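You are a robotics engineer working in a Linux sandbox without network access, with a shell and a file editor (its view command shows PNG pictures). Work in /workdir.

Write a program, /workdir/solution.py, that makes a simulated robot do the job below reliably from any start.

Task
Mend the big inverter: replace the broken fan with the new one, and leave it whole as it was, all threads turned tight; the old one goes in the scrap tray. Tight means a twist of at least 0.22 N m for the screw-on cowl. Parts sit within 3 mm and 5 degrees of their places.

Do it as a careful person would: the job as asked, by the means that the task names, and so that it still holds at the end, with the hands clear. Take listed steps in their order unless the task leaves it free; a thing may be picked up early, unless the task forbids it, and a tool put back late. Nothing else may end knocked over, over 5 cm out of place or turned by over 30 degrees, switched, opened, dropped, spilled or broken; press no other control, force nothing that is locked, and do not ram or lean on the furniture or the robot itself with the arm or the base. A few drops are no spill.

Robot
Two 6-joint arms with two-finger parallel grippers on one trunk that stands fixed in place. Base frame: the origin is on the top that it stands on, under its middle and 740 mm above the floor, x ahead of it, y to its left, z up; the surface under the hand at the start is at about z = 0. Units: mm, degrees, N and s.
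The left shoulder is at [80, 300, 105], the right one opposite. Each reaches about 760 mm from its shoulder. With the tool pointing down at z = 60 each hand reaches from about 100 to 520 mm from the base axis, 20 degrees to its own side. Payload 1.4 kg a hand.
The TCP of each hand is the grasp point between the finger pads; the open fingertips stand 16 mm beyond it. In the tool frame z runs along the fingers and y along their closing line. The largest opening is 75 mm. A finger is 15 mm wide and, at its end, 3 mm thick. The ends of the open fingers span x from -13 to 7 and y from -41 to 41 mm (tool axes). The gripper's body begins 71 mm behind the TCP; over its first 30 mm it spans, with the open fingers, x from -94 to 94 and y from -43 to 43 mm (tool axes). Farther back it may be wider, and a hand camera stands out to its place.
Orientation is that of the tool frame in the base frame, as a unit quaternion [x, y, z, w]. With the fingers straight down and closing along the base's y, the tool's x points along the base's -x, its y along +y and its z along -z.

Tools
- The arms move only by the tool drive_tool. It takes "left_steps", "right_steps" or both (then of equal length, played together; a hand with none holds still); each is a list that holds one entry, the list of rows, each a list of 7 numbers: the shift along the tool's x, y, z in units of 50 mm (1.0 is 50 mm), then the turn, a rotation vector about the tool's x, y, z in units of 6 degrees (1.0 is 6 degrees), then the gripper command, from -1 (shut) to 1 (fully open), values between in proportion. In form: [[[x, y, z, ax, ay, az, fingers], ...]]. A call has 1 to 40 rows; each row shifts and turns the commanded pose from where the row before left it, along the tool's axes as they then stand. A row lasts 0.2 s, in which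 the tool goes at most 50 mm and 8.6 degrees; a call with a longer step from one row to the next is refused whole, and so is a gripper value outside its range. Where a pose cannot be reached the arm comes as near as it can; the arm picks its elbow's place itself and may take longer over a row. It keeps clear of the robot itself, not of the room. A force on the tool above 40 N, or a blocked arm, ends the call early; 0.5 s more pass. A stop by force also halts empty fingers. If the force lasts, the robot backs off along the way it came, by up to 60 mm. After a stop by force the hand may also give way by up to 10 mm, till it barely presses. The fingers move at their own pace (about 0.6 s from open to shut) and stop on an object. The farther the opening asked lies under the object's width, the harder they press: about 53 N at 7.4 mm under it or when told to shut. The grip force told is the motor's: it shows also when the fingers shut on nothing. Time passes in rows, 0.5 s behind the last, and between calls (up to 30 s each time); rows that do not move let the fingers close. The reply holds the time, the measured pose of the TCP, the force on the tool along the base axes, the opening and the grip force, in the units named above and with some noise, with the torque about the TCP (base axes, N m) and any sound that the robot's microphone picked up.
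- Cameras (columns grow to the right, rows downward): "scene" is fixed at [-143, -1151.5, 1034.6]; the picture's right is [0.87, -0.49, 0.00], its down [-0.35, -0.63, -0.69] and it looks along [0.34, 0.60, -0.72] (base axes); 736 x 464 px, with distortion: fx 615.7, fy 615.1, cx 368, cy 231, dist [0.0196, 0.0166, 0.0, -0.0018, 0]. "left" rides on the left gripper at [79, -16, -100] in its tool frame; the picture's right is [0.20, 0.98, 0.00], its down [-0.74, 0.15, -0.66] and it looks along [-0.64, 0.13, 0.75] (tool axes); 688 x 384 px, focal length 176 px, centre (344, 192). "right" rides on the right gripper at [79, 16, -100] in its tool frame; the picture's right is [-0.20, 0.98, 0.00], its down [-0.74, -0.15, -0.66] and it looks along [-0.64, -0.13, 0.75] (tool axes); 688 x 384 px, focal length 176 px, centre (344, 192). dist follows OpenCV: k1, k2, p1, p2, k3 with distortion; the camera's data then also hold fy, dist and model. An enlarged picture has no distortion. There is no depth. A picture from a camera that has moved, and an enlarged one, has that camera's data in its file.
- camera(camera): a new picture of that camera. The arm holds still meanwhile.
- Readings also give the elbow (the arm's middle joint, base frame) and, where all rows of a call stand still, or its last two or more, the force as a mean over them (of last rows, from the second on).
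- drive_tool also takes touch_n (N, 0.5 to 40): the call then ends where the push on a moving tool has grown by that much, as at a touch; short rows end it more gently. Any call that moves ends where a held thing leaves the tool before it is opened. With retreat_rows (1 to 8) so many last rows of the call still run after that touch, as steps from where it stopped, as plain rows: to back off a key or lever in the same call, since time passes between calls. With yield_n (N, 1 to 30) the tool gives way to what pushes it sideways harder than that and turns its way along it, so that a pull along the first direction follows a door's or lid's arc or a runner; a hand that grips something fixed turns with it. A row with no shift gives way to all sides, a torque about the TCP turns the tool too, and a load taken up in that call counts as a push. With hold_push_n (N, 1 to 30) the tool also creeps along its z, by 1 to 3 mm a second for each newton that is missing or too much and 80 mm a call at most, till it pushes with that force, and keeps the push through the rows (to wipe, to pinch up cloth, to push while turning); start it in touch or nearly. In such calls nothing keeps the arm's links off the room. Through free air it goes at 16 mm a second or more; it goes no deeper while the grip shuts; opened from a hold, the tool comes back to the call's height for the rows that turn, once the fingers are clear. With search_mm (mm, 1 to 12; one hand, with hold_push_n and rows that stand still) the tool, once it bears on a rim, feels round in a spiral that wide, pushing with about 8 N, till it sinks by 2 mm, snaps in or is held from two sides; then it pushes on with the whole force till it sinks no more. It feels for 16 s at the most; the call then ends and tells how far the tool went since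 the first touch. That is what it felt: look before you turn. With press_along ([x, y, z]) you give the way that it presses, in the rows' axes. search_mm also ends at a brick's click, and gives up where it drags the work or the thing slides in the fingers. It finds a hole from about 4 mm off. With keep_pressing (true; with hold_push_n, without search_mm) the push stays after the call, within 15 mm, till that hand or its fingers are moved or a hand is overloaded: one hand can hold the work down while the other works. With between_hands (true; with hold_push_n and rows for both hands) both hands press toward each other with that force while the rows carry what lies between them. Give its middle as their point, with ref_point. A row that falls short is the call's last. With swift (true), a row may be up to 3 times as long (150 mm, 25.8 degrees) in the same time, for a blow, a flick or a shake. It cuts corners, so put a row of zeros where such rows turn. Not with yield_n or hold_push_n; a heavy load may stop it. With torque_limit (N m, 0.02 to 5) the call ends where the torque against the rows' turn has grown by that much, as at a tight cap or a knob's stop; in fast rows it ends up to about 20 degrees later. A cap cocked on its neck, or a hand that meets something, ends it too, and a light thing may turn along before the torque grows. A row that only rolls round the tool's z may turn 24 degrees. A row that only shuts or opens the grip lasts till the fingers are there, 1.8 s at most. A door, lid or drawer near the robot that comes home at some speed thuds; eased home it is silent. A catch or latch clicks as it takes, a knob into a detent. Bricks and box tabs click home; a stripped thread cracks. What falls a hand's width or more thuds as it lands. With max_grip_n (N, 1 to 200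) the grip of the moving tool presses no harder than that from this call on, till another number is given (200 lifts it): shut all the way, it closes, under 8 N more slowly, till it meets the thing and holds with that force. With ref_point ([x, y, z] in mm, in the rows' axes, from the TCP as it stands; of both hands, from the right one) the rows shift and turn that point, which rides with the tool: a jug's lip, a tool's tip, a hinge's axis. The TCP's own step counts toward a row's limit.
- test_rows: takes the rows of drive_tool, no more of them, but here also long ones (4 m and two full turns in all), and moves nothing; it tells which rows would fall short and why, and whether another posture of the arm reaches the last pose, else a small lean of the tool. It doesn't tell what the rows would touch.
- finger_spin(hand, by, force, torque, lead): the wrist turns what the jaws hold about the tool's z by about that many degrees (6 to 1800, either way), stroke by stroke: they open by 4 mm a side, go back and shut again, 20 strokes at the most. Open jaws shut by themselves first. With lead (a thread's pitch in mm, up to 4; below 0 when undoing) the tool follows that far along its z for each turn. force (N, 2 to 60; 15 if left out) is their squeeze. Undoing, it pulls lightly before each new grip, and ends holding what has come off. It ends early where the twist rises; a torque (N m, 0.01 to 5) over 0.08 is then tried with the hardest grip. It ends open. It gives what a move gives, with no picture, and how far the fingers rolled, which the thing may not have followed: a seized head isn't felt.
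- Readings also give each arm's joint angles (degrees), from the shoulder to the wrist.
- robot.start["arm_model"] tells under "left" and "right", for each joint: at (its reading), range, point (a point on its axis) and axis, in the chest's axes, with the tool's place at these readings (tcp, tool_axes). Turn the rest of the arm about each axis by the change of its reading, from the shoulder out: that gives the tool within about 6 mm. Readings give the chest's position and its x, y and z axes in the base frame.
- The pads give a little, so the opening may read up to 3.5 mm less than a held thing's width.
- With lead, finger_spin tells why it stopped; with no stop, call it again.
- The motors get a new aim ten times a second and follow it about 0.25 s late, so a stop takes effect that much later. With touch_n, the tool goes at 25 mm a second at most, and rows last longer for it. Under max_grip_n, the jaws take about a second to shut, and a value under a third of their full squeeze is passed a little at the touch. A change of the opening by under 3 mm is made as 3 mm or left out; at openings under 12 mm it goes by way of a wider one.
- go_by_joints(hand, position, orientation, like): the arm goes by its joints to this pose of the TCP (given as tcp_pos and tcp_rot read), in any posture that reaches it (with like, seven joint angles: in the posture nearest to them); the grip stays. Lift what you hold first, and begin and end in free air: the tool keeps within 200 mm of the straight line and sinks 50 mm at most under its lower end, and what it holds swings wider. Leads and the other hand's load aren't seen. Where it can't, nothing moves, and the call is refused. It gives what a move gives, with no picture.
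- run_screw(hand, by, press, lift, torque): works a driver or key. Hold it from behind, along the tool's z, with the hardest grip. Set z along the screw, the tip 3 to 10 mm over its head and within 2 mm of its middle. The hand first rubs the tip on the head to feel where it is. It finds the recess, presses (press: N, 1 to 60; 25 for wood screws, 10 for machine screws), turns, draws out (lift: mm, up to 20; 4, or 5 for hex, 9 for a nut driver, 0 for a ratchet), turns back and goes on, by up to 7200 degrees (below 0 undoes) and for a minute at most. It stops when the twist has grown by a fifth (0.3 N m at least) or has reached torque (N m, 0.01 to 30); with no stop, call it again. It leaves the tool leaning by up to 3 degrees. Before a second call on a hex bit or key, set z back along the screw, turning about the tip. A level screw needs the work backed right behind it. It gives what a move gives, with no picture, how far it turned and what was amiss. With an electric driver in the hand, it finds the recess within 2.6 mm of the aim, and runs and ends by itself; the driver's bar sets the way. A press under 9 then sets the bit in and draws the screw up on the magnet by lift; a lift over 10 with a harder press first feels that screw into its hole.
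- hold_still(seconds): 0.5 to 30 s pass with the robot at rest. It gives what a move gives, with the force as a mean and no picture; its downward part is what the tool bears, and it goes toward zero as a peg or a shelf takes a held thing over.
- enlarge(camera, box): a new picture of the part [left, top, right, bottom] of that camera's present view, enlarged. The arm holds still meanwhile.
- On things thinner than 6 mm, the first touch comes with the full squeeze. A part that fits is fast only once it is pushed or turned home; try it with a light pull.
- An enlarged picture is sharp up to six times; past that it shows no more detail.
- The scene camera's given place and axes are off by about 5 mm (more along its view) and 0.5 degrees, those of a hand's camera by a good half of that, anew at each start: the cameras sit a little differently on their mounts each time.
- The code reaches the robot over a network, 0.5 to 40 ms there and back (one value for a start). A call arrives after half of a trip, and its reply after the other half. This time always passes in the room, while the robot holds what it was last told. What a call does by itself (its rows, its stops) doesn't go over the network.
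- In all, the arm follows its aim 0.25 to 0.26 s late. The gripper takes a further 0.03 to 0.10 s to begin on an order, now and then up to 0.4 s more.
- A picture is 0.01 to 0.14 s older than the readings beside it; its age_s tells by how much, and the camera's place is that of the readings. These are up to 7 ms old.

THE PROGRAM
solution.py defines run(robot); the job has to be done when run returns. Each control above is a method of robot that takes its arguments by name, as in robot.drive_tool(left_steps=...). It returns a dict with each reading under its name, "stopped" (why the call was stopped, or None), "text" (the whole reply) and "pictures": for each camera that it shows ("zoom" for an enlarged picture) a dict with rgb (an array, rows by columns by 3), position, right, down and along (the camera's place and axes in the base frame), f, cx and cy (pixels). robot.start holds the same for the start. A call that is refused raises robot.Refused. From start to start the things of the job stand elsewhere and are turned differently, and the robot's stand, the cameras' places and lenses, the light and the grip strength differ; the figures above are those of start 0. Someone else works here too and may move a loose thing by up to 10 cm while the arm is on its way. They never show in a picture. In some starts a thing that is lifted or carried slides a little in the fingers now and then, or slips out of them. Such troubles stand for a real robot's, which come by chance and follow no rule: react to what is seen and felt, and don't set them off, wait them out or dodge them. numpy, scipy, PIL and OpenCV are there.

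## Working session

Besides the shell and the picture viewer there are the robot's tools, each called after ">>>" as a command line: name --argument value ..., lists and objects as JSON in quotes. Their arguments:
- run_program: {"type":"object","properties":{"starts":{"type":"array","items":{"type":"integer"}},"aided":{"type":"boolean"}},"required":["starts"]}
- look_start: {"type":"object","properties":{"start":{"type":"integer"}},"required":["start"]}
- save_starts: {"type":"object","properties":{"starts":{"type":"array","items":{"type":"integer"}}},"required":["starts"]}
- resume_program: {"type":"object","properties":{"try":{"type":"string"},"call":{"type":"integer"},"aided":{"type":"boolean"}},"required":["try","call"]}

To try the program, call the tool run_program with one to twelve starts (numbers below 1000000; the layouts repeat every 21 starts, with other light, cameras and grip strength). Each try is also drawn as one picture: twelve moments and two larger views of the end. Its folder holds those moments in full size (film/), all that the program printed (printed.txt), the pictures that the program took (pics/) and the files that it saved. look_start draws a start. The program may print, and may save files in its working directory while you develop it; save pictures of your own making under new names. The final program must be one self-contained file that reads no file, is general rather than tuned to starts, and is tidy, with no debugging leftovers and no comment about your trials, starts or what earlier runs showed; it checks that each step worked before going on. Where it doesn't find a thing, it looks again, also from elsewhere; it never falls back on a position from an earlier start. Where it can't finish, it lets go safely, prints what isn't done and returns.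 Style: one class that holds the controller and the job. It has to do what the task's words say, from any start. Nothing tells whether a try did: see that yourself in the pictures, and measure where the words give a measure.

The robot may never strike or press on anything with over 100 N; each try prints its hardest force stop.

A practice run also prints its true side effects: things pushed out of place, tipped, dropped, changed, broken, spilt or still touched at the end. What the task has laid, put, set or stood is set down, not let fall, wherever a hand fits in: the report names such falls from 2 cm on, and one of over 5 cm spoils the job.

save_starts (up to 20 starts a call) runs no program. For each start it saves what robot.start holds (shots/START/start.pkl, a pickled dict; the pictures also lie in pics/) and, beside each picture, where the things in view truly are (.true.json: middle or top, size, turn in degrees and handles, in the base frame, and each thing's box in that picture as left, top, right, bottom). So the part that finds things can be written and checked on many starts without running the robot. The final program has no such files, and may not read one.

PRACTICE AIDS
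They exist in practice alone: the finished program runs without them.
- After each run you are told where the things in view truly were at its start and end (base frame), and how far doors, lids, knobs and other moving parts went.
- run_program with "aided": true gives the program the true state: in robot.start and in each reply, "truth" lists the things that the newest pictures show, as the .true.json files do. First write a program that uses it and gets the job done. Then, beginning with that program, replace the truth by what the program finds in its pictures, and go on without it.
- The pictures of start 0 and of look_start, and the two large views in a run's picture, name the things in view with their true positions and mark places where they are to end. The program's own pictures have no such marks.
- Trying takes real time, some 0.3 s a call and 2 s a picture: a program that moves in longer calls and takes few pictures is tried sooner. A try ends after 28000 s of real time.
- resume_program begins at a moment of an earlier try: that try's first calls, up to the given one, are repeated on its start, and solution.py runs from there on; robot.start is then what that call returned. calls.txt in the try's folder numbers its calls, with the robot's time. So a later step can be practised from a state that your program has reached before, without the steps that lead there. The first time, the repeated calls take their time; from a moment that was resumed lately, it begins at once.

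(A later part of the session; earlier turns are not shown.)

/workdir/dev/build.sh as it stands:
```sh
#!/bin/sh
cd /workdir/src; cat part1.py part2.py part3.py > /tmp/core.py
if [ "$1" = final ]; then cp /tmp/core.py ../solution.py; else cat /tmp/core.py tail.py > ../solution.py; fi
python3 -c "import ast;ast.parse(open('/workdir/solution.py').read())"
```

```bash
cd /workdir; sed -n 140,509p src/part1.py; cat src/part2.py
```

```text
def box_lines(half_x, half_y, low, high, step=1):
    """The twelve edges of a box, each as its own set of samples."""
    lines = [((x, -half_y, z), (x, half_y, z)) for x in (-half_x, half_x) for z in (low, high)]
    lines += [((-half_x, y, z), (half_x, y, z)) for y in (-half_y, half_y) for z in (low, high)]
    lines += [((x, y, low), (x, y, high)) for x in (-half_x, half_x) for y in (-half_y, half_y)]
    return [edge(start, end, (1, 1, 1), (ZERO, ZERO), round(length(np.subtract(end, start))))[2:-2:step]
            for start, end in lines]


def cup_form(radius, top, yaws, marks, *edges):
    """A cup with its mouth down, as it looks from any side; the marks tell how it is turned.

    It can rest on its handle and, unless it is flat, on its wall.
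    """
    flat, sides = top < radius / 2, range(0, 360, 30)
    flanks = [edge((radius, 0, 2), (radius, 0, top - 2), X, (turn(-side * Z)[:3, 0], -turn(side * Z)[:3, 0]), top // 5)
              for side in (3.2, -3.2)]
    rings = [circle(radius, 0, X, ZERO, 64), circle(radius - 4, 0, X, -Z, 64), circle(radius - 4, top - 4, X, -Z),
             circle(radius - 0.6, top - 0.6, X, ZERO, 64)]
    return Record(edges=tinted(ZERO, spun(72, *flanks), *rings, *edges), marks=tinted(ZERO, *marks), yaws=yaws,
                  turns=range(0, 360, 6), sides=sides, half=radius, hollow=True, flat=flat,
                  rests=[(180, 0)] + [(90, side) for side in sides if not flat],
                  solids=[drum([radius], (top - 4, top)), *wall(radius - 3, radius, (0, top))])


PALE, BLUE, BROWN = (0, 0.5, 0.5), (0, 0, 1), (1.3, 0, -0.9)
RED, YELLOW, NEUTRAL = (1, -0.5, -0.5), (0.2, 0.8, -1), (-1, 0, 1)


def fan_model(hue, tones, *edges):
    hole, bar = circle(27.9, 25, X), (17.7, 5.7, 25, 40.7)
    solids = [block((-30, 30), (-30, 30), (0, 25)), block((-18, 18), (-6, 6), (25, 41))]
    form = Record(edges=tinted(ZERO, *box_lines(30, 30, 0, 25, 4), hole, circle(27.9, 0, X, -Z)), solids=solids[:1],
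                  marks=tinted(ZERO, *box_lines(*bar, 3), spun(2, edge((-26, 2.5, 0), (26, 2.5, 0), Y, (-Z, -Z), 14))),
                  yaws=np.arange(0, 90, 15), turns=range(0, 360, 90), sides=range(0, 360, 90), half=30, hollow=False,
                  flat=False, rests=[*grid([90], range(0, 360, 90)), *grid([127], (0, 180)), *grid([146], (90, 270))])
    return Record(
        top=25, height=41, radius=34, span=42, period=180, likeness=90, hue=hue, tones=tones, bar=box_lines(*bar),
        edges=np.vstack([tinted(PALE, hole[abs(hole[:, 0, 1]) > 8]), *edges]), solids=solids, form=form,
        entry=86, seat=55, rest=57, hold=35.5, widths=(12, 36), grips=range(0, 360, 90), rise=50)


def inverter_model():
    body = [block((-178, -31), (-78, 78), (0, 85)), block((31, 88), (-78, 78), (0, 85)),
            block((-31, 31), (31, 78), (0, 85)), block((-31, 31), (-78, -31), (0, 85))]
    lid = outline(125, 75.6, 85, -1, 0, 10)
    lid[:, 0, 0] -= 45
    edges = tinted(RED, lid, outline(35, 35, 85, 1), circle(50.3, 98, X, -X, 96), circle(50.3, 85, X, X, 96))
    return Record(top=85, radius=70, span=62, period=360, likeness=360, hue=None, bar=[], edges=edges,
                  solids=body + wall(46.7, 50.3, (85, 98)))


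MODELS = {
    "inverter": inverter_model(),
    "cowl": Record(
        top=44, height=64, radius=55, span=55, period=180, likeness=18, hue=NEUTRAL, tones=(0, 1),
        bar=box_lines(23.7, 6.7, 44, 63.7),
        edges=tinted(PALE, stripes(20, 31.5, 48.5, 2.25, 44, 3), circle(30, 44, X, Z, 20), circle(50, 44, -X, Z, 20)),
        solids=[drum([55], (0, 44)), block((-24, 24), (-7, 7), (44, 64))],
        form=cup_form(55, 44, (0, 6, 12), box_lines(23.7, 6.7, 44, 63.7, 2), stripes(20, 31.5, 48.5, 2.25, 44, 3)),
        entry=98, seat=86, rest=92, hold=55.5, widths=(14, 48), grips=range(0, 360, 90), rise=42),
    "filter": Record(
        top=19, height=34, radius=45, span=45, period=60, likeness=60, hue=(-0.6, 0, 1), tones=(0.75, 9), bar=[],
        edges=tinted(PALE, stripes(6, 11, 39, 1.6, 19.8, 6), circle(40.9, 19, X), circle(45.1, 19, -X, -X)),
        solids=[drum([45], (0, 19)), drum([9], (19, 34))],
        form=cup_form(45, 19, (0, 15, 30, 45), [circle(9, 34, X, ZERO, 16)],
                      stripes(6, 11, 39, 1.6, 19.8, 5), circle(41, 19, X)),
        entry=98, seat=85, rest=85, hold=30, widths=(17, 17), grips=range(0, 360, 30), rise=36),
    "old fan": fan_model(NEUTRAL, (0.3, 9), tinted(BLUE, silhouette(30, 25, -1))),
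    "new fan": fan_model((-1.5, 0, 1), (0, 1), tinted(BROWN, silhouette(30, 25, 1)),
                         tinted(PALE, outline(30, 30, 24.6, -1, 1))),
    "tray": Record(
        top=30, radius=60, span=90, period=180, likeness=180, hue=(0, 1, -1), bar=[],
        edges=tinted(YELLOW, outline(70, 60, 30, -1, -1, 6, 10), outline(68, 58, 1, -1, 1, 6, 10)),
        solids=[block((-68, 68), (-58, 58), (1, 4))] + [block((s * 66, s * 68), (-58, 58), (1, 30)) for s in (1, -1)]
        + [block((-68, 68), (s * 56, s * 58), (1, 30)) for s in (1, -1)]),
}


def middle_of(model, pose):
    return pose[:3, 3] + model.top / 2 * pose[:3, 2]


def finger_points(opening, sides=(1, -1)):
    depth, back, out, side = grid(np.linspace(0, 1, 5), (0, 0.5, 1), (0, 1), sides).T
    return np.c_[5 - back * (12.5 + 63.5 * depth), side * (opening / 2 + out * (3.5 + 20.5 * depth)), 17 - 75 * depth]


def finger_solids(opening):
    return [solid(finger_points(opening, [side])) for side in (1, -1)]


def finger_shape(opening, camera_side):
    """The outlines of the far and the near fingertip, as the hand's camera sees them."""
    outlines = {-1: [(-25.1, 0.6, -5.1), (-7.2, 0.8, 16.6), (4.6, 1.05, 16.8), (4.7, 2.75, 16.8), (3.9, 6, 4.3),
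                     (2.95, 9.05, -7.4)],
                1: [(-24.8, 0.75, -4.9), (-5.75, 0.65, 17.6), (4.1, 1.5, 16.45), (4.15, 3.2, 16.45), (3.8, 5.85, 4.25),
                    (2.75, 8.55, -7.5)]}
    edges = []
    for nearness, corners in outlines.items():
        side = nearness * camera_side
        corners = (np.array(corners) + (0, opening / 2, 0)) * (1, side, 1)
        lighter = (-side * Y, -side * Y, Z, side * Y, side * Y)
        for start, end, way, count in zip(corners, corners[1:], lighter, (10, 4, 2, 6, 6)):
            edges.append(edge(start + 0.1 * (end - start), end - 0.1 * (end - start), way, (-Z, -Z), count))
    return Record(edges=tinted((1, 0, 0), *edges), solids=[])


def camera_pose(picture):
    axes = Rotation.from_matrix(np.array([picture["right"], picture["down"], picture["along"]]).T).as_matrix()
    return frame(picture["position"], axes)


def view_of(picture, pose):
    return Record(rgb=np.asarray(picture["rgb"], np.float32), pose=pose, dist=picture.get("dist"),
                  focal=np.array([picture["f"], picture.get("fy", picture["f"])]),
                  centre=np.array([picture["cx"], picture["cy"]]))


def project(view, points):
    local = (points - view.pose[:3, 3]) @ view.pose[:3, :3]
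    flat = local[..., :2] / np.maximum(local[..., 2:], 1)
    if view.dist is not None:
        square = np.minimum((flat ** 2).sum(-1, keepdims=True), 4)
        flat = flat * (1 + square * (view.dist[0] + square * view.dist[1]))
    return flat * view.focal + view.centre


def pixels_per_mm(view, point):
    return view.focal[0] / max((point - view.pose[:3, 3]) @ view.pose[:3, 2], 30)


def sample(image, pixels, outside=0.0):
    """The image at rows and columns of pixel places."""
    pixels = np.clip(pixels, -9, 9999).astype(np.float32)
    return np.concatenate([cv2.remap(image, part, None, cv2.INTER_LINEAR, borderValue=(outside,) * 4)
                           for part in np.array_split(pixels, len(pixels) // 30000 + 1)])


def hidden(eye, points, bodies):
    """Which points lie behind one of the bodies, a list of (pose, solid, slack)."""
    covered = np.zeros(len(points), bool)
    for pose, body, slack in bodies:
        normals = body.planes[:, :3] @ pose[:3, :3].T
        height = (points - pose[:3, 3]) @ normals.T + body.planes[:, 3] - slack
        rate = (eye - points) @ normals.T + 1e-9
        enters = np.where(rate < 0, -height / rate, 0).max(1)
        leaves = np.where(rate > 0, -height / rate, 1).min(1)
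        covered |= np.maximum(enters, 0) < np.minimum(leaves, 1)
    return covered


def visible(view, pose, shape, bodies=()):
    """The samples of a shape's edges that neither it nor other bodies hide."""
    rays = np.linalg.solve(pose, view.pose[:, 3])[:3] - shape.edges[:, 0]
    faces = shape.edges[:, 3:5]
    edges = shape.edges[((rays[:, None] * faces).sum(2) >= 0.01 * length(rays)[:, None] * length(faces)).all(1)]
    points, bodies = placed(pose, edges[:, 0]), [(pose, part, -0.8) for part in shape.solids] + list(bodies)
    pixels = project(view, points)
    inside = ((pixels > 4) & (pixels < np.array(view.rgb.shape[1::-1]) - 5)).all(1)
    return edges[inside & ~hidden(view.pose[:3, 3], points, bodies)]


def edge_pixels(view, pose, edges):
    """Where the samples fall in the picture, and the unit steps across to their lighter sides."""
    pixels, ahead, aside = (project(view, placed(pose, edges[:, 0] + 0.1 * way))
                            for way in (0, edges[:, 1], edges[:, 2]))
    across = (ahead - pixels)[:, ::-1] * (-1, 1)
    across *= (np.sign((across * (aside - pixels)).sum(1)) / (length(across) + 1e-12))[:, None]
    return pixels, across


def slope_fields(view, blur):
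    """The slopes of each colour along the picture's rows and columns, as shares of the brightness."""
    smooth = cv2.GaussianBlur(view.rgb, (0, 0), blur)
    return [np.gradient(smooth, axis=axis) * np.float32(blur) / (smooth.mean(2, keepdims=True) + 15) for axis in (1, 0)]


def match(view, fields, pose, shape, offsets, bodies=()):
    """How well (up to 1) the edges lie on the picture's slopes, for the pose shifted by each of the offsets."""
    edges = visible(view, pose, shape, bodies)
    if len(edges) < 6:
        return np.zeros(len(offsets))
    across = edge_pixels(view, pose, edges)[1]
    pixels = project(view, placed(pose, edges[:, 0]) + offsets[:, None])
    right, down = (np.einsum("ijk,jk->ij", sample(field, pixels), edges[:, 5]) for field in fields)
    return ((right * across[:, 0] + down * across[:, 1]) / (np.hypot(right, down) + 0.06)).sum(1) / (len(edges) + 6)


def find_edges(view, pose, edges, reach):
    """For each sample the nearby point of the picture where it gets lighter fastest, and how clearly."""
    pixels, across = edge_pixels(view, pose, edges)
    steps = around(reach + 3, 0.5)
    lines = pixels[:, None] + steps[:, None] * across[:, None]
    colours = np.mean([sample(view.rgb, lines + side * across[:, None, ::-1] * (-1, 1)) for side in around(2, 1)], 0)
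    slopes = 2 * gaussian_filter1d(colours, 1.8, axis=1, order=1)
    slopes = (slopes * edges[:, None, 5]).sum(2) if edges[:, 5].any() else length(slopes) / 1.7
    favoured = slopes * np.exp(-0.35 * (steps / reach) ** 2)
    best, row = favoured[:, 6:-6].argmax(1) + 6, np.arange(len(edges))
    before, peak, after = (slopes[row, best + i] for i in (-1, 0, 1))
    offset = steps[best] + 0.25 * np.clip((before - after) / np.minimum(before - 2 * peak + after, -1e-6), -2, 2)
    clarity = peak / (colours[row, best].mean(1) + 15) * (peak + 0.2 >= np.maximum(before, after))
    return pixels + offset[:, None] * across, across, np.clip((clarity - 0.008) / 0.04, 0, 1)


def fit(view, pose, shape, spread, bodies=(), reach=3.0):
    """Fit a shape to a picture, from a pose that is known to within spread (six values).

    Gives the pose, the share of the visible samples that lie on an edge, and their number.
    """
    prior, firmness = pose, np.diag(np.array(spread, float) ** -2)
    scale = pixels_per_mm(view, placed(pose, shape.edges[:, 0]).mean(0))
    for span in np.maximum([reach * scale, 0.7 * reach * scale, 0.4 * reach * scale, 3, 2], 2):
        shown = visible(view, pose, shape, bodies)
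        if len(shown) < 12:
            return prior, 0.0, 0
        found, across, clarity = find_edges(view, pose, shown, span)
        for narrowing in (2, 3, 4.5, 6):
            points = placed(pose, shown[:, 0])
            pixels = project(view, points)
            misses = ((found - pixels) * across).sum(1)
            rates = np.stack([((project(view, points + 0.01 * way) - pixels) * across).sum(1) for way in (X, Y, Z)], 1)
            rates = 100 * np.c_[rates, np.radians(np.cross(points - pose[:3, 3], rates))]
            noise = max(0.8, span / narrowing)
            weighted = rates.T * clarity / (1 + (misses / noise) ** 2) ** 2 / noise ** 2
            pose = nudged(pose, np.linalg.solve(weighted @ rates + firmness,
                                                weighted @ misses + firmness @ gap(pose, prior)))
    good = (abs(misses) < max(1.2, 0.4 * scale)) & (clarity > 0.1)
    return pose, good.mean(), int(good.sum())


def blobs(view, model, z, xs, ys, step=4.0):
    """Places, best first, where a patch of the thing's hue and size stands out on all sides."""
    xs, ys = (np.arange(low - 120, high + 120, step) for low, high in (xs, ys))
    points = grid(xs, ys, [z + model.top]).reshape(len(xs), len(ys), 3)
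    hues = cv2.GaussianBlur(np.log(view.rgb + 8) @ np.float32(model.hue), (0, 0), 1)
    plan = sample(hues, project(view, points), np.nan)
    plan[np.isnan(plan)] = np.median(hues)
    x, y = np.meshgrid(*[around(1.6 * model.radius + 16, step)] * 2, indexing="ij")
    radius, sector = np.hypot(x, y), np.arctan2(y, x) // (np.pi / 4) % 8
    ring = (radius > 1.6 * model.radius) & (radius < 1.6 * model.radius + 16)
    inner, *outer = (cv2.filter2D(plan, -1, (mask / mask.sum()).astype(np.float32))
                     for mask in [radius < 0.9 * model.radius] + [ring & (sector == i) for i in range(8)])
    contrast = inner - np.sort(outer, axis=0)[2:7].mean(0)
    border = round(120 / step)
    peaks = (contrast == maximum_filter(contrast, round(model.radius / step))) & (contrast > 0.04)
    peaks[:border] = peaks[-border:] = peaks[:, :border] = peaks[:, -border:] = False
    order = np.argsort(-contrast[peaks])
    return points[peaks][order] - model.top * Z, contrast[peaks][order]


def bar_evidence(view, pose, model, bodies):
    """How clearly the picture shows lines, lighter or darker, where the grip bar has its edges."""
    total, step = 0.0, pixels_per_mm(view, pose[:3, 3] + model.top * Z) / 4
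    for line in model.bar:
        shown = visible(view, pose, Record(edges=line, solids=model.solids), bodies)
        if len(shown) > 3:
            pixels, across = edge_pixels(view, pose, shown)
            grey = sample(view.rgb, pixels[:, None] + around(8, 1)[:, None] * step * across[:, None]).mean(2)
            slopes = gaussian_filter1d(np.log(grey + 10), 1.5, axis=1, order=1)[:, 4:-4]
            agreement = abs((slopes / (abs(slopes) + 0.005)).mean(0)).max()
            total += length(pixels[-1] - pixels[0]) * (agreement - 0.4)
    return total


def recognise(view, model, guesses, offsets, spread, bodies=(), enough=0.6):
    """The thing's pose, fitted from the likeliest of the shifted guesses, or None where it isn't there."""
    fields = slope_fields(view, max(1.3 * pixels_per_mm(view, guesses[0][:3, 3] + model.top * Z), 1))
    scores = np.array([match(view, fields, guess, model, offsets, bodies) for guess in guesses])
    turns, fits = np.array([gap(guesses[0], guess)[3:] for guess in guesses]), []
    for _ in range(4):
        guess, offset = np.unravel_index(scores.argmax(), scores.shape)
        pose = shift(*offsets[offset]) @ guesses[guess]
        for reach in (3, 2):
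            pose, share, count = fit(view, pose, model, spread, bodies, reach)
        fits.append((share * count / (count + 6), share >= enough and count >= 22, pose))
        if share > 0.85 and count > 40:
            break
        scores[np.ix_(length(turns - turns[guess]) < 9, length(offsets - offsets[offset]) < 5)] = -1
    _, found, pose = max(fits, key=lambda entry: entry[0])
    return pose if found else None


def along_bar(view, pose, model, bodies):
    """Of the turns in which a thing's body looks alike, that which its grip bar shows."""
    turns = [pose @ turn(angle * Z) for angle in range(0, model.period, model.likeness)]
    return max(turns, key=lambda turned: bar_evidence(view, turned, model, bodies))


def grain(view, blur):
    """The direction of sharp edges, whichever side is lighter, as cosine and sine of twice their angle."""
    blur = max(blur, 1)
    right, down = (fine - broad / 3 for fine, broad in zip(slope_fields(view, blur), slope_fields(view, 3 * blur)))
    strength = (right ** 2 + down ** 2).mean(2, keepdims=True) + 0.012 ** 2
    return np.dstack([(right ** 2 - down ** 2).mean(2), 2 * (right * down).mean(2)]) / strength


def edge_grain(view, pose, edges):
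    """Where the samples fall in the picture, the grain they should find there, and weights that undo their crowding."""
    pixels, across = edge_pixels(view, pose, edges)
    apart = cdist(pixels, pixels) / pixels_per_mm(view, pose[:3, 3])
    ways = np.c_[across[:, 0] ** 2 - across[:, 1] ** 2, 2 * across.prod(1)]
    return pixels, ways, 1 / np.maximum(1 - apart / 5, 0).sum(1)


def likely_attitudes(view, model, middle):
    """Out of all attitudes of a thing near a point, the distinct poses that suit the picture best."""
    scale, reach, trials = pixels_per_mm(view, middle), 11, []
    cell, ray = 3 * scale, (middle - view.pose[:3, 3]) / length(middle - view.pose[:3, 3])
    field = cv2.GaussianBlur(grain(view, 0.8 * scale), (0, 0), 2.2 * scale)
    field = cv2.resize(field, None, fx=1 / cell, fy=1 / cell, interpolation=cv2.INTER_AREA)
    windows = sliding_window_view(np.pad(field, [(reach, reach + 1)] * 2 + [(0, 0)]), [2 * reach + 1] * 2, (0, 1))
    for index, yaw in grid(range(300), model.form.yaws):
        attitude = (upright(*middle, 137.508 * index) @ turn(np.degrees(np.arccos(1 - (index + 0.5) / 150)) * Y)
                    @ upright(0, 0, -model.top / 2, yaw))
        edges = visible(view, attitude, model.form)
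        for depth in (-16, 0, 16, 32):
            pose = frame(depth * ray) @ attitude
            pixels, ways, weights = edge_grain(view, pose, edges)
            columns, rows = np.clip((pixels + 0.5) / cell, 0, field.shape[1::-1]).astype(int).T
            scores = np.tensordot(ways * weights[:, None], windows[rows, columns], 2) / np.sqrt(weights.sum() + 10)
            offset = np.subtract(np.unravel_index(scores.argmax(), scores.shape), reach)[::-1] * cell
            trials.append((scores.max(), frame(view.pose[:3, :2] @ offset / pixels_per_mm(view, pose[:3, 3])) @ pose))
    poses = []
    for _, pose in sorted(trials, key=lambda trial: -trial[0])[:500]:
        if all(length(pose[:3, 3] - other[:3, 3]) > 15 or pose[:3, 2] @ other[:3, 2] < 0.95 for other in poses):
            poses.append(pose)
    return poses[:12]


def redness(view, points):
    """The share of the points at which the picture shows the inverter's red."""
    colours = sample(view.rgb, project(view, points)[None])[0]
    return np.mean(colours @ RED > 0.25 * colours.sum(1))


def tone(view, points):
    """How light the picture is at the points, against the whole of it; blue tells it best on the brown bench."""
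    return np.median(sample(view.rgb, project(view, points)[None])[0, :, 2]) / np.median(view.rgb.mean(2))


def recognise_tumbled(view, model, guess, bodies):
    """The pose of a thing that lies in any attitude near a guess, or None where it isn't there."""
    middle = middle_of(model, guess)
    field = grain(view, 0.35 * pixels_per_mm(view, middle))
    marked = Record(edges=np.vstack([model.form.edges, model.form.marks]), solids=model.form.solids + model.solids[1:])

    def support(pose, shape):
        edges = visible(view, pose, shape, bodies)
        if len(edges) == 0:
            return 0.0, 0.0
        pixels, ways, weights = edge_grain(view, pose, edges)
        agreement = weights @ (sample(field, pixels[None])[0] * ways).sum(1)
        return agreement - 0.3 * weights.sum(), agreement / (weights.sum() + 20)

    def ranked(poses, shape):
        for reach in (4, 2.5, 1.5):
            poses = [fit(view, pose, shape, [10] * 6, bodies, reach)[0] for pose in poses]
        return sorted(poses, key=lambda pose: support(pose, shape), reverse=True)

    def by_marks(pose):
        turns = [pose @ flip @ turn(angle * Z) for flip in (np.eye(4), shift(0, 0, model.top) @ turn(180 * Y))
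                 for angle in model.form.turns]
        return max(turns, key=lambda turned: support(turned, marked)[0] - 0.03 * length(gap(guess, turned)[3:]))

    best = ranked(map(by_marks, ranked([guess, *likely_attitudes(view, model, middle)], model.form)[:5]), marked)[0]
    for steps in np.random.default_rng(0).normal(0, 4, (4, 10, 6)):
        best = ranked([best, *(nudged(best, step) for step in steps)], marked)[0]
    best = by_marks(best)
    return best if support(best, marked)[1] > 0.48 else None


FLIP = turn(180 * Y)


def arm_lengths(model, chest):
    """The arm's base and link vectors, read off its model at the posture with the tool straight down."""
    joints, pose, points = (0, 1, 3, 4, 5, 6), np.eye(4), []
    for joint, angle in zip(joints, (0, 0, 90, 90, 90, 0)):
        point, axis = np.array(model["point"][joint]), np.array(model["axis"][joint])
        points.append(placed(pose, point[None])[0])
        pose = pose @ frame(point) @ turn(axis / length(axis) * (angle - model["at"][joint])) @ frame(-point)
    tcp = placed(pose, np.array([model["tcp"]]))[0]
    base, wrist = points[0] * (1, 1, 0), np.r_[points[5][:2], points[4][2]]
    links = np.diff([base, *points[1:4], wrist], axis=0) * (1, 0, 1)
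    limits = np.array(model["range"], float)[list(joints)]
    limits[0], limits[2, 0] = np.array([-1, 1]) * abs(limits[0]).min(), 26
    return Record(base=base + chest, links=links, offset=(tcp - wrist) * (-1, 0, -1), limits=limits)


def skeleton(build, joints):
    """The places of the base, the shoulder, the elbow and the two wrist joints, for rows of joint angles."""
    q = np.atleast_2d(joints)
    pitches = np.cumsum(np.c_[np.zeros(len(q)), q[:, 1:4] - (0, 90, 90)], axis=1)
    links = [Rotation.from_euler("ZY", np.c_[q[:, 0], pitch], degrees=True).apply(link)
             for pitch, link in zip(pitches.T, build.links)]
    return build.base + np.cumsum([np.zeros((len(q), 3)), *links], axis=0)


def forward(build, joints):
    """The tool's poses for rows of joint angles."""
    q = np.atleast_2d(joints)
    axes = (Rotation.from_euler("ZY", np.c_[q[:, 0], q[:, 1:4].sum(1) - 180], degrees=True)
            * Rotation.from_euler("XZ", np.c_[90 - q[:, 4], -q[:, 5]], degrees=True)).as_matrix() @ FLIP[:3, :3]
    poses = np.tile(np.eye(4), (len(q), 1, 1))
    poses[:, :3, :3], poses[:, :3, 3] = axes, skeleton(build, q)[-1] + axes @ build.offset
    return poses


def backward(build, poses):
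    """Rows of joint angles for the tool's poses; an arm that is too short is left stretched."""
    poses = np.reshape(poses, (-1, 4, 4))
    wrist = poses[:, :3, 3] - poses[:, :3, :3] @ build.offset - build.base
    swing = np.degrees(np.arctan2(wrist[:, 1], wrist[:, 0]))
    local = Rotation.from_rotvec(np.outer(-swing, Z), degrees=True).as_matrix() @ poses[:, :3, :3] @ FLIP[:3, :3]
    pitch = np.arctan2(local[:, 0, 2], local[:, 2, 2])
    side = np.degrees(np.arcsin(np.clip(local[:, 1, 2], -1, 1)))
    roll = np.degrees(np.arctan2(local[:, 1, 0], local[:, 1, 1]))
    shoulder, upper, fore, hand = build.links @ (1, 0, -1j)
    span = length(wrist[:, :2]) - 1j * wrist[:, 2] - shoulder - hand * np.exp(1j * pitch)
    bend = np.arccos(np.clip((abs(span) ** 2 - abs(upper) ** 2 - abs(fore) ** 2) / (2 * abs(upper * fore)), -1, 1))
    elbow = bend - np.angle(fore / upper)
    lift = np.angle(span / (upper + fore * np.exp(1j * elbow)))
    lift, elbow, pitch = np.degrees([lift, elbow, pitch])
    return np.c_[swing, lift, elbow + 90, pitch - lift - elbow + 90, 90 + side, -roll]
```

```bash
cd /workdir; dev/build.sh final; wc -l solution.py; awk 'length>120' solution.py | wc -l; python -m pyflakes solution.py 2>&1 | head; grep -nE "open\(|pickle|truth|start[0-9]|run [0-9]" solution.py | head
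```

```text
1815 solution.py
0
python3.13: No module named pyflakes
```

>>> run_program --starts '[163,164,165,166,167,168,169,170,171,172,173,174]' --aided false

```text
start 163: the program ran to its end; ended at 633 s after 524 calls; force stops 0; side effects: none; picture: runs/058_start163/film.png
truly, at the start (base frame, mm): big inverter middle [339.0, 321.0, 49.0], turned -53.0 degrees; new fan middle [314.0, 627.0, 21.0], turned -174.0 degrees; screw-on cowl middle [366.0, 285.0, 118.0], turned -53.0 degrees; mend scrap top [307.0, -79.0, 4.0], turned -75.0 degrees; scrap tray middle [307.0, -79.0, 15.0], turned -75.0 degrees; leaflet middle [645.0, 218.0, 203.0], turned -92.0 degrees
truly, at the end (base frame, mm): big inverter middle [339.0, 321.0, 49.0], turned -53.0 degrees; dust filter middle [367.0, 285.0, 102.0], turned -53.0 degrees; screw-on cowl middle [366.0, 285.0, 118.0], turned -99.0 degrees; broken fan middle [310.0, -79.0, 25.0], turned -60.0 degrees; mend scrap top [307.0, -79.0, 4.0], turned -75.0 degrees; scrap tray middle [307.0, -79.0, 15.0], turned -75.0 degrees; leaflet middle [645.0, 218.0, 203.0], turned -92.0 degrees
Done: find the parts.
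Done: take the cowl off.
Done: take the filter out.
Done: scrap the old fan.
Done: fit the new fan.
Done: put the filter back.
Setback: the cowl slipped out of the hand.
Done: screw the cowl on tight.

start 164: the program ran to its end; ended at 668 s after 555 calls; force stops 0; side effects: none; picture: runs/058_start164/film.png
truly, at the start (base frame, mm): big inverter middle [362.0, -145.0, 49.0], turned -111.0 degrees; new fan middle [376.0, 176.0, 21.0], turned 48.0 degrees; screw-on cowl middle [346.0, -187.0, 118.0], turned -111.0 degrees; mend scrap top [333.0, -451.0, 4.0], turned -124.0 degrees; scrap tray middle [333.0, -451.0, 15.0], turned -124.0 degrees; leaflet middle [654.0, -52.0, 203.0], turned -93.0 degrees
truly, at the end (base frame, mm): big inverter middle [362.0, -145.0, 49.0], turned -111.0 degrees; new fan middle [346.0, -187.0, 76.0], turned 69.0 degrees; screw-on cowl middle [346.0, -187.0, 118.0], turned -66.0 degrees; broken fan middle [332.0, -449.0, 25.0], turned 146.0 degrees; mend scrap top [333.0, -451.0, 4.0], turned -124.0 degrees; scrap tray middle [333.0, -451.0, 15.0], turned -124.0 degrees
Done: find the parts.
Done: take the cowl off.
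Done: take the filter out.
Done: scrap the old fan.
Done: fit the new fan.
Done: put the filter back.
Done: screw the cowl on tight.

start 165: the program ran to its end; ended at 574 s after 462 calls; force stops 0; side effects: none; picture: runs/058_start165/film.png
truly, at the start (base frame, mm): big inverter middle [298.0, -240.0, 49.0], turned -133.0 degrees; new fan middle [181.0, -28.0, 21.0], turned 113.0 degrees; screw-on cowl middle [267.0, -273.0, 118.0], turned -133.0 degrees; mend scrap top [229.0, -643.0, 4.0], turned -109.0 degrees; leaflet middle [633.0, -240.0, 203.0], turned -90.0 degrees; scrap tray middle [229.0, -643.0, 15.0], turned -109.0 degrees
truly, at the end (base frame, mm): big inverter middle [298.0, -240.0, 49.0], turned -133.0 degrees; screw-on cowl middle [267.0, -273.0, 118.0], turned -178.0 degrees; broken fan middle [229.0, -643.0, 25.0], turned 161.0 degrees; mend scrap top [229.0, -643.0, 4.0], turned -109.0 degrees; scrap tray middle [229.0, -643.0, 15.0], turned -109.0 degrees; leaflet middle [633.0, -240.0, 203.0], turned -90.0 degrees
Done: find the parts.
Done: take the cowl off.
Done: take the filter out.
Done: scrap the old fan.
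Done: fit the new fan.
Done: put the filter back.
Done: screw the cowl on tight.

start 166: the program ran to its end; ended at 630 s after 486 calls; force stops 0; side effects: none; picture: runs/058_start166/film.png
truly, at the start (base frame, mm): big inverter middle [375.0, -279.0, 49.0], turned -94.0 degrees; new fan middle [174.0, -92.0, 21.0], turned 16.0 degrees; screw-on cowl middle [372.0, -324.0, 118.0], turned -94.0 degrees; mend scrap top [294.0, -622.0, 4.0], turned -53.0 degrees; leaflet middle [647.0, -354.0, 203.0], turned -94.0 degrees; scrap tray middle [294.0, -622.0, 15.0], turned -53.0 degrees
truly, at the end (base frame, mm): big inverter middle [375.0, -279.0, 49.0], turned -94.0 degrees; screw-on cowl middle [372.0, -324.0, 118.0], turned -4.0 degrees; broken fan middle [292.0, -619.0, 25.0], turned -143.0 degrees; mend scrap top [294.0, -622.0, 4.0], turned -53.0 degrees; scrap tray middle [294.0, -622.0, 15.0], turned -53.0 degrees; leaflet middle [647.0, -354.0, 203.0], turned -94.0 degrees
Done: find the parts.
Setback: the cowl slipped out of the hand.
Done: take the cowl off.
Done: take the filter out.
Done: scrap the old fan.
Done: fit the new fan.
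Done: put the filter back.
Done: screw the cowl on tight.

start 167: the program ran to its end; ended at 649 s after 512 calls; force stops 0; side effects: none; picture: runs/058_start167/film.png
truly, at the start (base frame, mm): big inverter middle [364.0, -264.0, 49.0], turned -90.0 degrees; new fan middle [261.0, -74.0, 21.0], turned 36.0 degrees; screw-on cowl middle [364.0, -309.0, 118.0], turned -19.0 degrees; mend scrap top [311.0, -551.0, 4.0], turned -91.0 degrees; scrap tray middle [311.0, -551.0, 15.0], turned -91.0 degrees; leaflet middle [641.0, -268.0, 203.0], turned -90.0 degrees
truly, at the end (base frame, mm): big inverter middle [364.0, -264.0, 49.0], turned -90.0 degrees; screw-on cowl middle [364.0, -309.0, 118.0], turned -90.0 degrees; broken fan middle [312.0, -551.0, 25.0], turned 179.0 degrees; mend scrap top [311.0, -551.0, 4.0], turned -91.0 degrees; scrap tray middle [311.0, -551.0, 15.0], turned -91.0 degrees; leaflet middle [641.0, -268.0, 203.0], turned -90.0 degrees
Done: find the parts.
Done: take the cowl off.
Done: take the filter out.
Done: scrap the old fan.
Setback: the new fan slipped out of the hand.
Done: fit the new fan.
Done: put the filter back.
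Done: screw the cowl on tight.

start 168: the program ran to its end; ended at 658 s after 516 calls; force stops 0; side effects: none; picture: runs/058_start168/film.png
truly, at the start (base frame, mm): big inverter middle [292.0, -315.0, 49.0], turned -123.0 degrees; new fan middle [253.0, -46.0, 21.0], turned -151.0 degrees; screw-on cowl middle [267.0, -353.0, 118.0], turned -123.0 degrees; mend scrap top [198.0, -585.0, 4.0], turned -67.0 degrees; leaflet middle [644.0, -352.0, 203.0], turned -91.0 degrees; scrap tray middle [198.0, -585.0, 15.0], turned -67.0 degrees
truly, at the end (base frame, mm): big inverter middle [292.0, -315.0, 49.0], turned -123.0 degrees; screw-on cowl middle [267.0, -353.0, 118.0], turned -109.0 degrees; broken fan middle [198.0, -583.0, 25.0], turned 113.0 degrees; mend scrap top [198.0, -585.0, 4.0], turned -67.0 degrees; scrap tray middle [198.0, -585.0, 15.0], turned -67.0 degrees; leaflet middle [644.0, -352.0, 203.0], turned -91.0 degrees
Done: find the parts.
Done: take the cowl off.
Done: take the filter out.
Setback: the old fan slipped out of the hand.
Done: scrap the old fan.
Done: fit the new fan.
Done: put the filter back.
Done: screw the cowl on tight.

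start 169: the program ran to its end; ended at 618 s after 503 calls; force stops 0; side effects: none; picture: runs/058_start169/film.png
truly, at the start (base frame, mm): big inverter middle [332.0, -179.0, 49.0], turned -110.0 degrees; new fan middle [148.0, 126.0, 21.0], turned -136.0 degrees; screw-on cowl middle [317.0, -221.0, 118.0], turned -106.0 degrees; mend scrap top [344.0, -570.0, 4.0], turned -99.0 degrees; leaflet middle [655.0, -217.0, 203.0], turned -90.0 degrees; scrap tray middle [344.0, -570.0, 15.0], turned -99.0 degrees
truly, at the end (base frame, mm): big inverter middle [332.0, -179.0, 49.0], turned -110.0 degrees; screw-on cowl middle [317.0, -221.0, 118.0], turned -65.0 degrees; broken fan middle [346.0, -572.0, 25.0], turned 171.0 degrees; mend scrap top [344.0, -570.0, 4.0], turned -99.0 degrees; scrap tray middle [344.0, -570.0, 15.0], turned -99.0 degrees; leaflet middle [655.0, -217.0, 203.0], turned -90.0 degrees
Done: find the parts.
Done: take the cowl off.
Done: take the filter out.
Done: scrap the old fan.
Done: fit the new fan.
Done: put the filter back.
Done: screw the cowl on tight.

start 170: the program ran to its end; ended at 650 s after 518 calls; force stops 0; side effects: none; picture: runs/058_start170/film.png
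truly, at the start (base frame, mm): big inverter middle [338.0, -162.0, 49.0], turned -58.0 degrees; new fan middle [451.0, 57.0, 21.0], turned 173.0 degrees; screw-on cowl middle [362.0, -200.0, 118.0], turned -58.0 degrees; mend scrap top [431.0, -522.0, 4.0], turned -104.0 degrees; scrap tray middle [431.0, -522.0, 15.0], turned -104.0 degrees; leaflet middle [650.0, -243.0, 203.0], turned -91.0 degrees
truly, at the end (base frame, mm): big inverter middle [338.0, -162.0, 49.0], turned -58.0 degrees; new fan middle [362.0, -200.0, 76.0], turned 122.0 degrees; screw-on cowl middle [362.0, -200.0, 118.0], turned -73.0 degrees; broken fan middle [433.0, -522.0, 25.0], turned -29.0 degrees; mend scrap top [431.0, -522.0, 4.0], turned -104.0 degrees; scrap tray middle [431.0, -522.0, 15.0], turned -104.0 degrees; leaflet middle [650.0, -243.0, 203.0], turned -91.0 degrees
Done: find the parts.
Done: take the cowl off.
Done: take the filter out.
Done: scrap the old fan.
Done: fit the new fan.
Done: put the filter back.
Setback: the cowl slipped out of the hand.
Done: screw the cowl on tight.

start 171: the program ran to its end; ended at 599 s after 470 calls; force stops 0; side effects: none; picture: runs/058_start171/film.png
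truly, at the start (base frame, mm): big inverter middle [300.0, -354.0, 49.0], turned -75.0 degrees; new fan middle [349.0, -87.0, 21.0], turned 113.0 degrees; screw-on cowl middle [312.0, -397.0, 118.0], turned -75.0 degrees; mend scrap top [235.0, -614.0, 4.0], turned -82.0 degrees; scrap tray middle [235.0, -614.0, 15.0], turned -82.0 degrees
truly, at the end (base frame, mm): big inverter middle [300.0, -354.0, 49.0], turned -75.0 degrees; screw-on cowl middle [312.0, -397.0, 118.0], turned -16.0 degrees; broken fan middle [237.0, -616.0, 25.0], turned -82.0 degrees; mend scrap top [235.0, -614.0, 4.0], turned -82.0 degrees; scrap tray middle [235.0, -614.0, 15.0], turned -82.0 degrees; leaflet middle [633.0, -303.0, 203.0], turned -90.0 degrees
Done: find the parts.
Done: take the cowl off.
Done: take the filter out.
Done: scrap the old fan.
Done: fit the new fan.
Done: put the filter back.
Done: screw the cowl on tight.

start 172: the program ran to its end; ended at 760 s after 608 calls; force stops 0; side effects: none; picture: runs/058_start172/film.png
truly, at the start (base frame, mm): big inverter middle [324.0, -163.0, 49.0], turned -51.0 degrees; new fan middle [132.0, 170.0, 21.0], turned -113.0 degrees; screw-on cowl middle [352.0, -197.0, 118.0], turned -51.0 degrees; mend scrap top [334.0, -570.0, 4.0], turned -99.0 degrees; leaflet middle [654.0, -164.0, 203.0], turned -87.0 degrees; scrap tray middle [334.0, -570.0, 15.0], turned -99.0 degrees
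truly, at the end (base frame, mm): big inverter middle [324.0, -163.0, 49.0], turned -51.0 degrees; screw-on cowl middle [352.0, -197.0, 118.0], turned -66.0 degrees; broken fan middle [332.0, -571.0, 25.0], turned -10.0 degrees; mend scrap top [334.0, -570.0, 4.0], turned -99.0 degrees; scrap tray middle [334.0, -570.0, 15.0], turned -99.0 degrees
Done: find the parts.
Done: take the cowl off.
Done: take the filter out.
Done: scrap the old fan.
Setback: the new fan slipped out of the hand.
Setback: the new fan slipped out of the hand.
Done: fit the new fan.
Done: put the filter back.
Done: screw the cowl on tight.

start 173: the program ran to its end; ended at 622 s after 502 calls; force stops 0; side effects: none; picture: runs/058_start173/film.png
truly, at the start (base frame, mm): big inverter middle [356.0, -313.0, 49.0], turned -137.0 degrees; new fan middle [307.0, -90.0, 21.0], turned 26.0 degrees; screw-on cowl middle [323.0, -344.0, 118.0], turned -130.0 degrees; mend scrap top [273.0, -618.0, 4.0], turned -114.0 degrees; leaflet middle [648.0, -319.0, 203.0], turned -89.0 degrees; scrap tray middle [273.0, -618.0, 15.0], turned -114.0 degrees
truly, at the end (base frame, mm): big inverter middle [356.0, -313.0, 49.0], turned -136.0 degrees; screw-on cowl middle [323.0, -344.0, 118.0], turned -92.0 degrees; broken fan middle [273.0, -619.0, 25.0], turned 156.0 degrees; mend scrap top [273.0, -618.0, 4.0], turned -114.0 degrees; scrap tray middle [273.0, -618.0, 15.0], turned -114.0 degrees; leaflet middle [648.0, -319.0, 203.0], turned -89.0 degrees
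Done: find the parts.
Done: take the cowl off.
Done: take the filter out.
Done: scrap the old fan.
Done: fit the new fan.
Done: put the filter back.
Done: screw the cowl on tight.

start 174: the program ran to its end; ended at 600 s after 476 calls; force stops 0; side effects: none; picture: runs/058_start174/film.png
truly, at the start (base frame, mm): big inverter middle [344.0, -263.0, 49.0], turned -73.0 degrees; new fan middle [334.0, -36.0, 21.0], turned -41.0 degrees; screw-on cowl middle [357.0, -306.0, 118.0], turned -73.0 degrees; mend scrap top [256.0, -532.0, 4.0], turned -81.0 degrees; scrap tray middle [256.0, -532.0, 15.0], turned -81.0 degrees; leaflet middle [658.0, -331.0, 203.0], turned -92.0 degrees
truly, at the end (base frame, mm): big inverter middle [344.0, -263.0, 49.0], turned -73.0 degrees; new fan middle [357.0, -306.0, 76.0], turned -72.0 degrees; screw-on cowl middle [357.0, -306.0, 118.0], turned -178.0 degrees; broken fan middle [258.0, -534.0, 25.0], turned -50.0 degrees; mend scrap top [257.0, -532.0, 4.0], turned -81.0 degrees; scrap tray middle [257.0, -532.0, 15.0], turned -81.0 degrees; leaflet middle [658.0, -331.0, 203.0], turned -92.0 degrees
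Done: find the parts.
Done: take the cowl off.
Done: take the filter out.
Done: scrap the old fan.
Done: fit the new fan.
Done: put the filter back.
Done: screw the cowl on tight.
```

View /workdir/runs/058_start172/film.png

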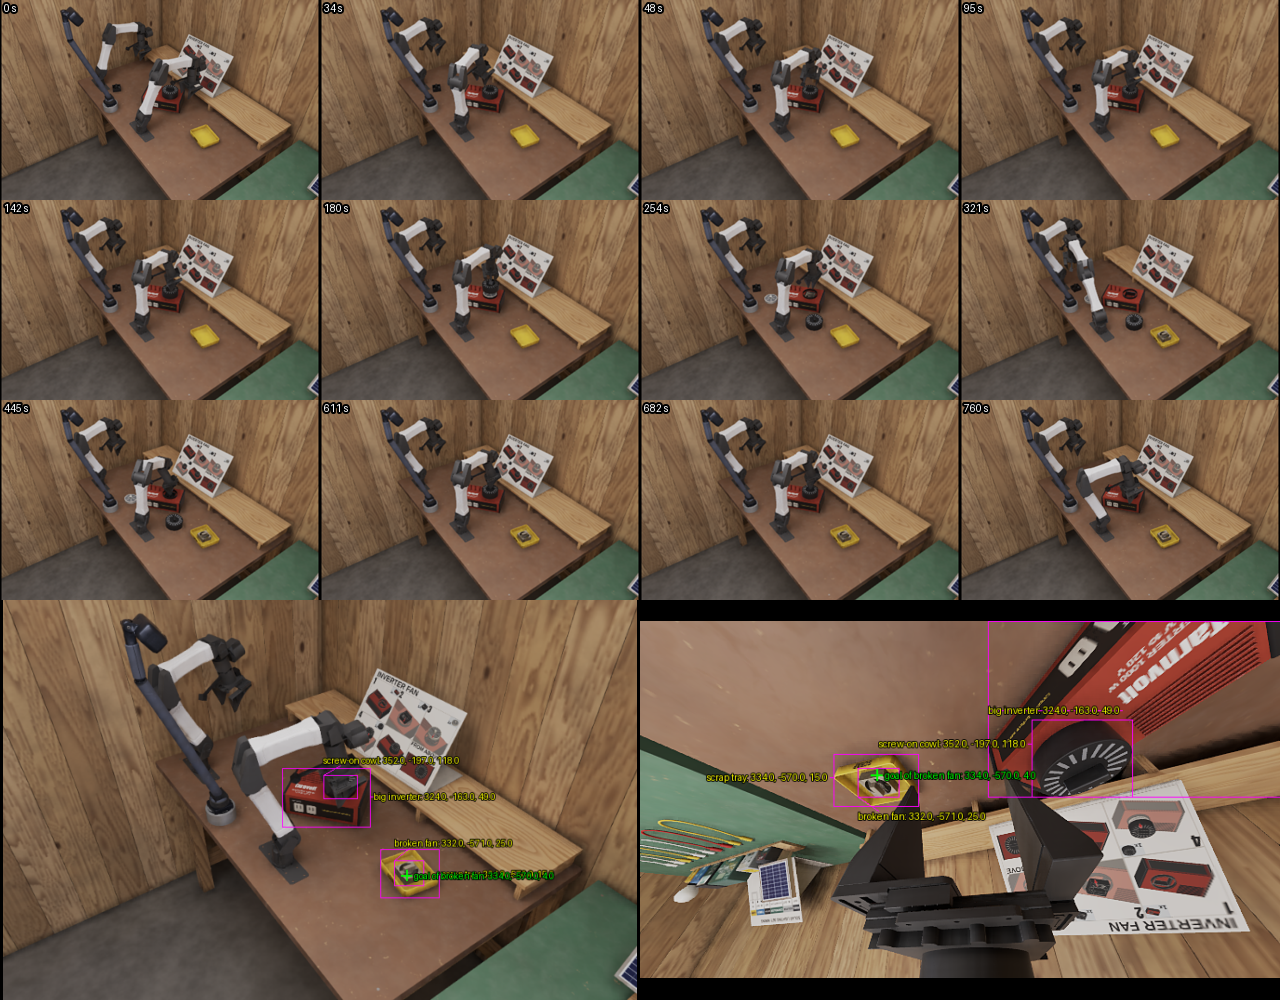

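```bash
cd /workdir; cp solution.py final_058.py.txt; tail -22 runs/058_start172/calls.txt | cut -c1-250; ls runs/058_start172
```

```text
587 733.4 s drive_tool
588 736.1 s drive_tool
589 737.6 s drive_tool
590 739.0 s drive_tool
591 740.3 s drive_tool
592 741.6 s drive_tool
593 743.0 s drive_tool
594 744.3 s drive_tool
595 745.7 s drive_tool
596 747.0 s drive_tool
597 748.3 s drive_tool
598 749.7 s drive_tool
599 750.6 s drive_tool
600 751.8 s drive_tool
601 752.5 s drive_tool
602 753.7 s drive_tool
603 754.5 s drive_tool
604 754.5 s enlarge
605 755.8 s drive_tool
606 758.7 s drive_tool
607 759.4 s drive_tool
608 760.2 s drive_tool
calls.txt
film
film.png
pics
printed.txt
solution.py
```

```bash
cd /workdir; dev/build.sh
```

```text
(no output)
```

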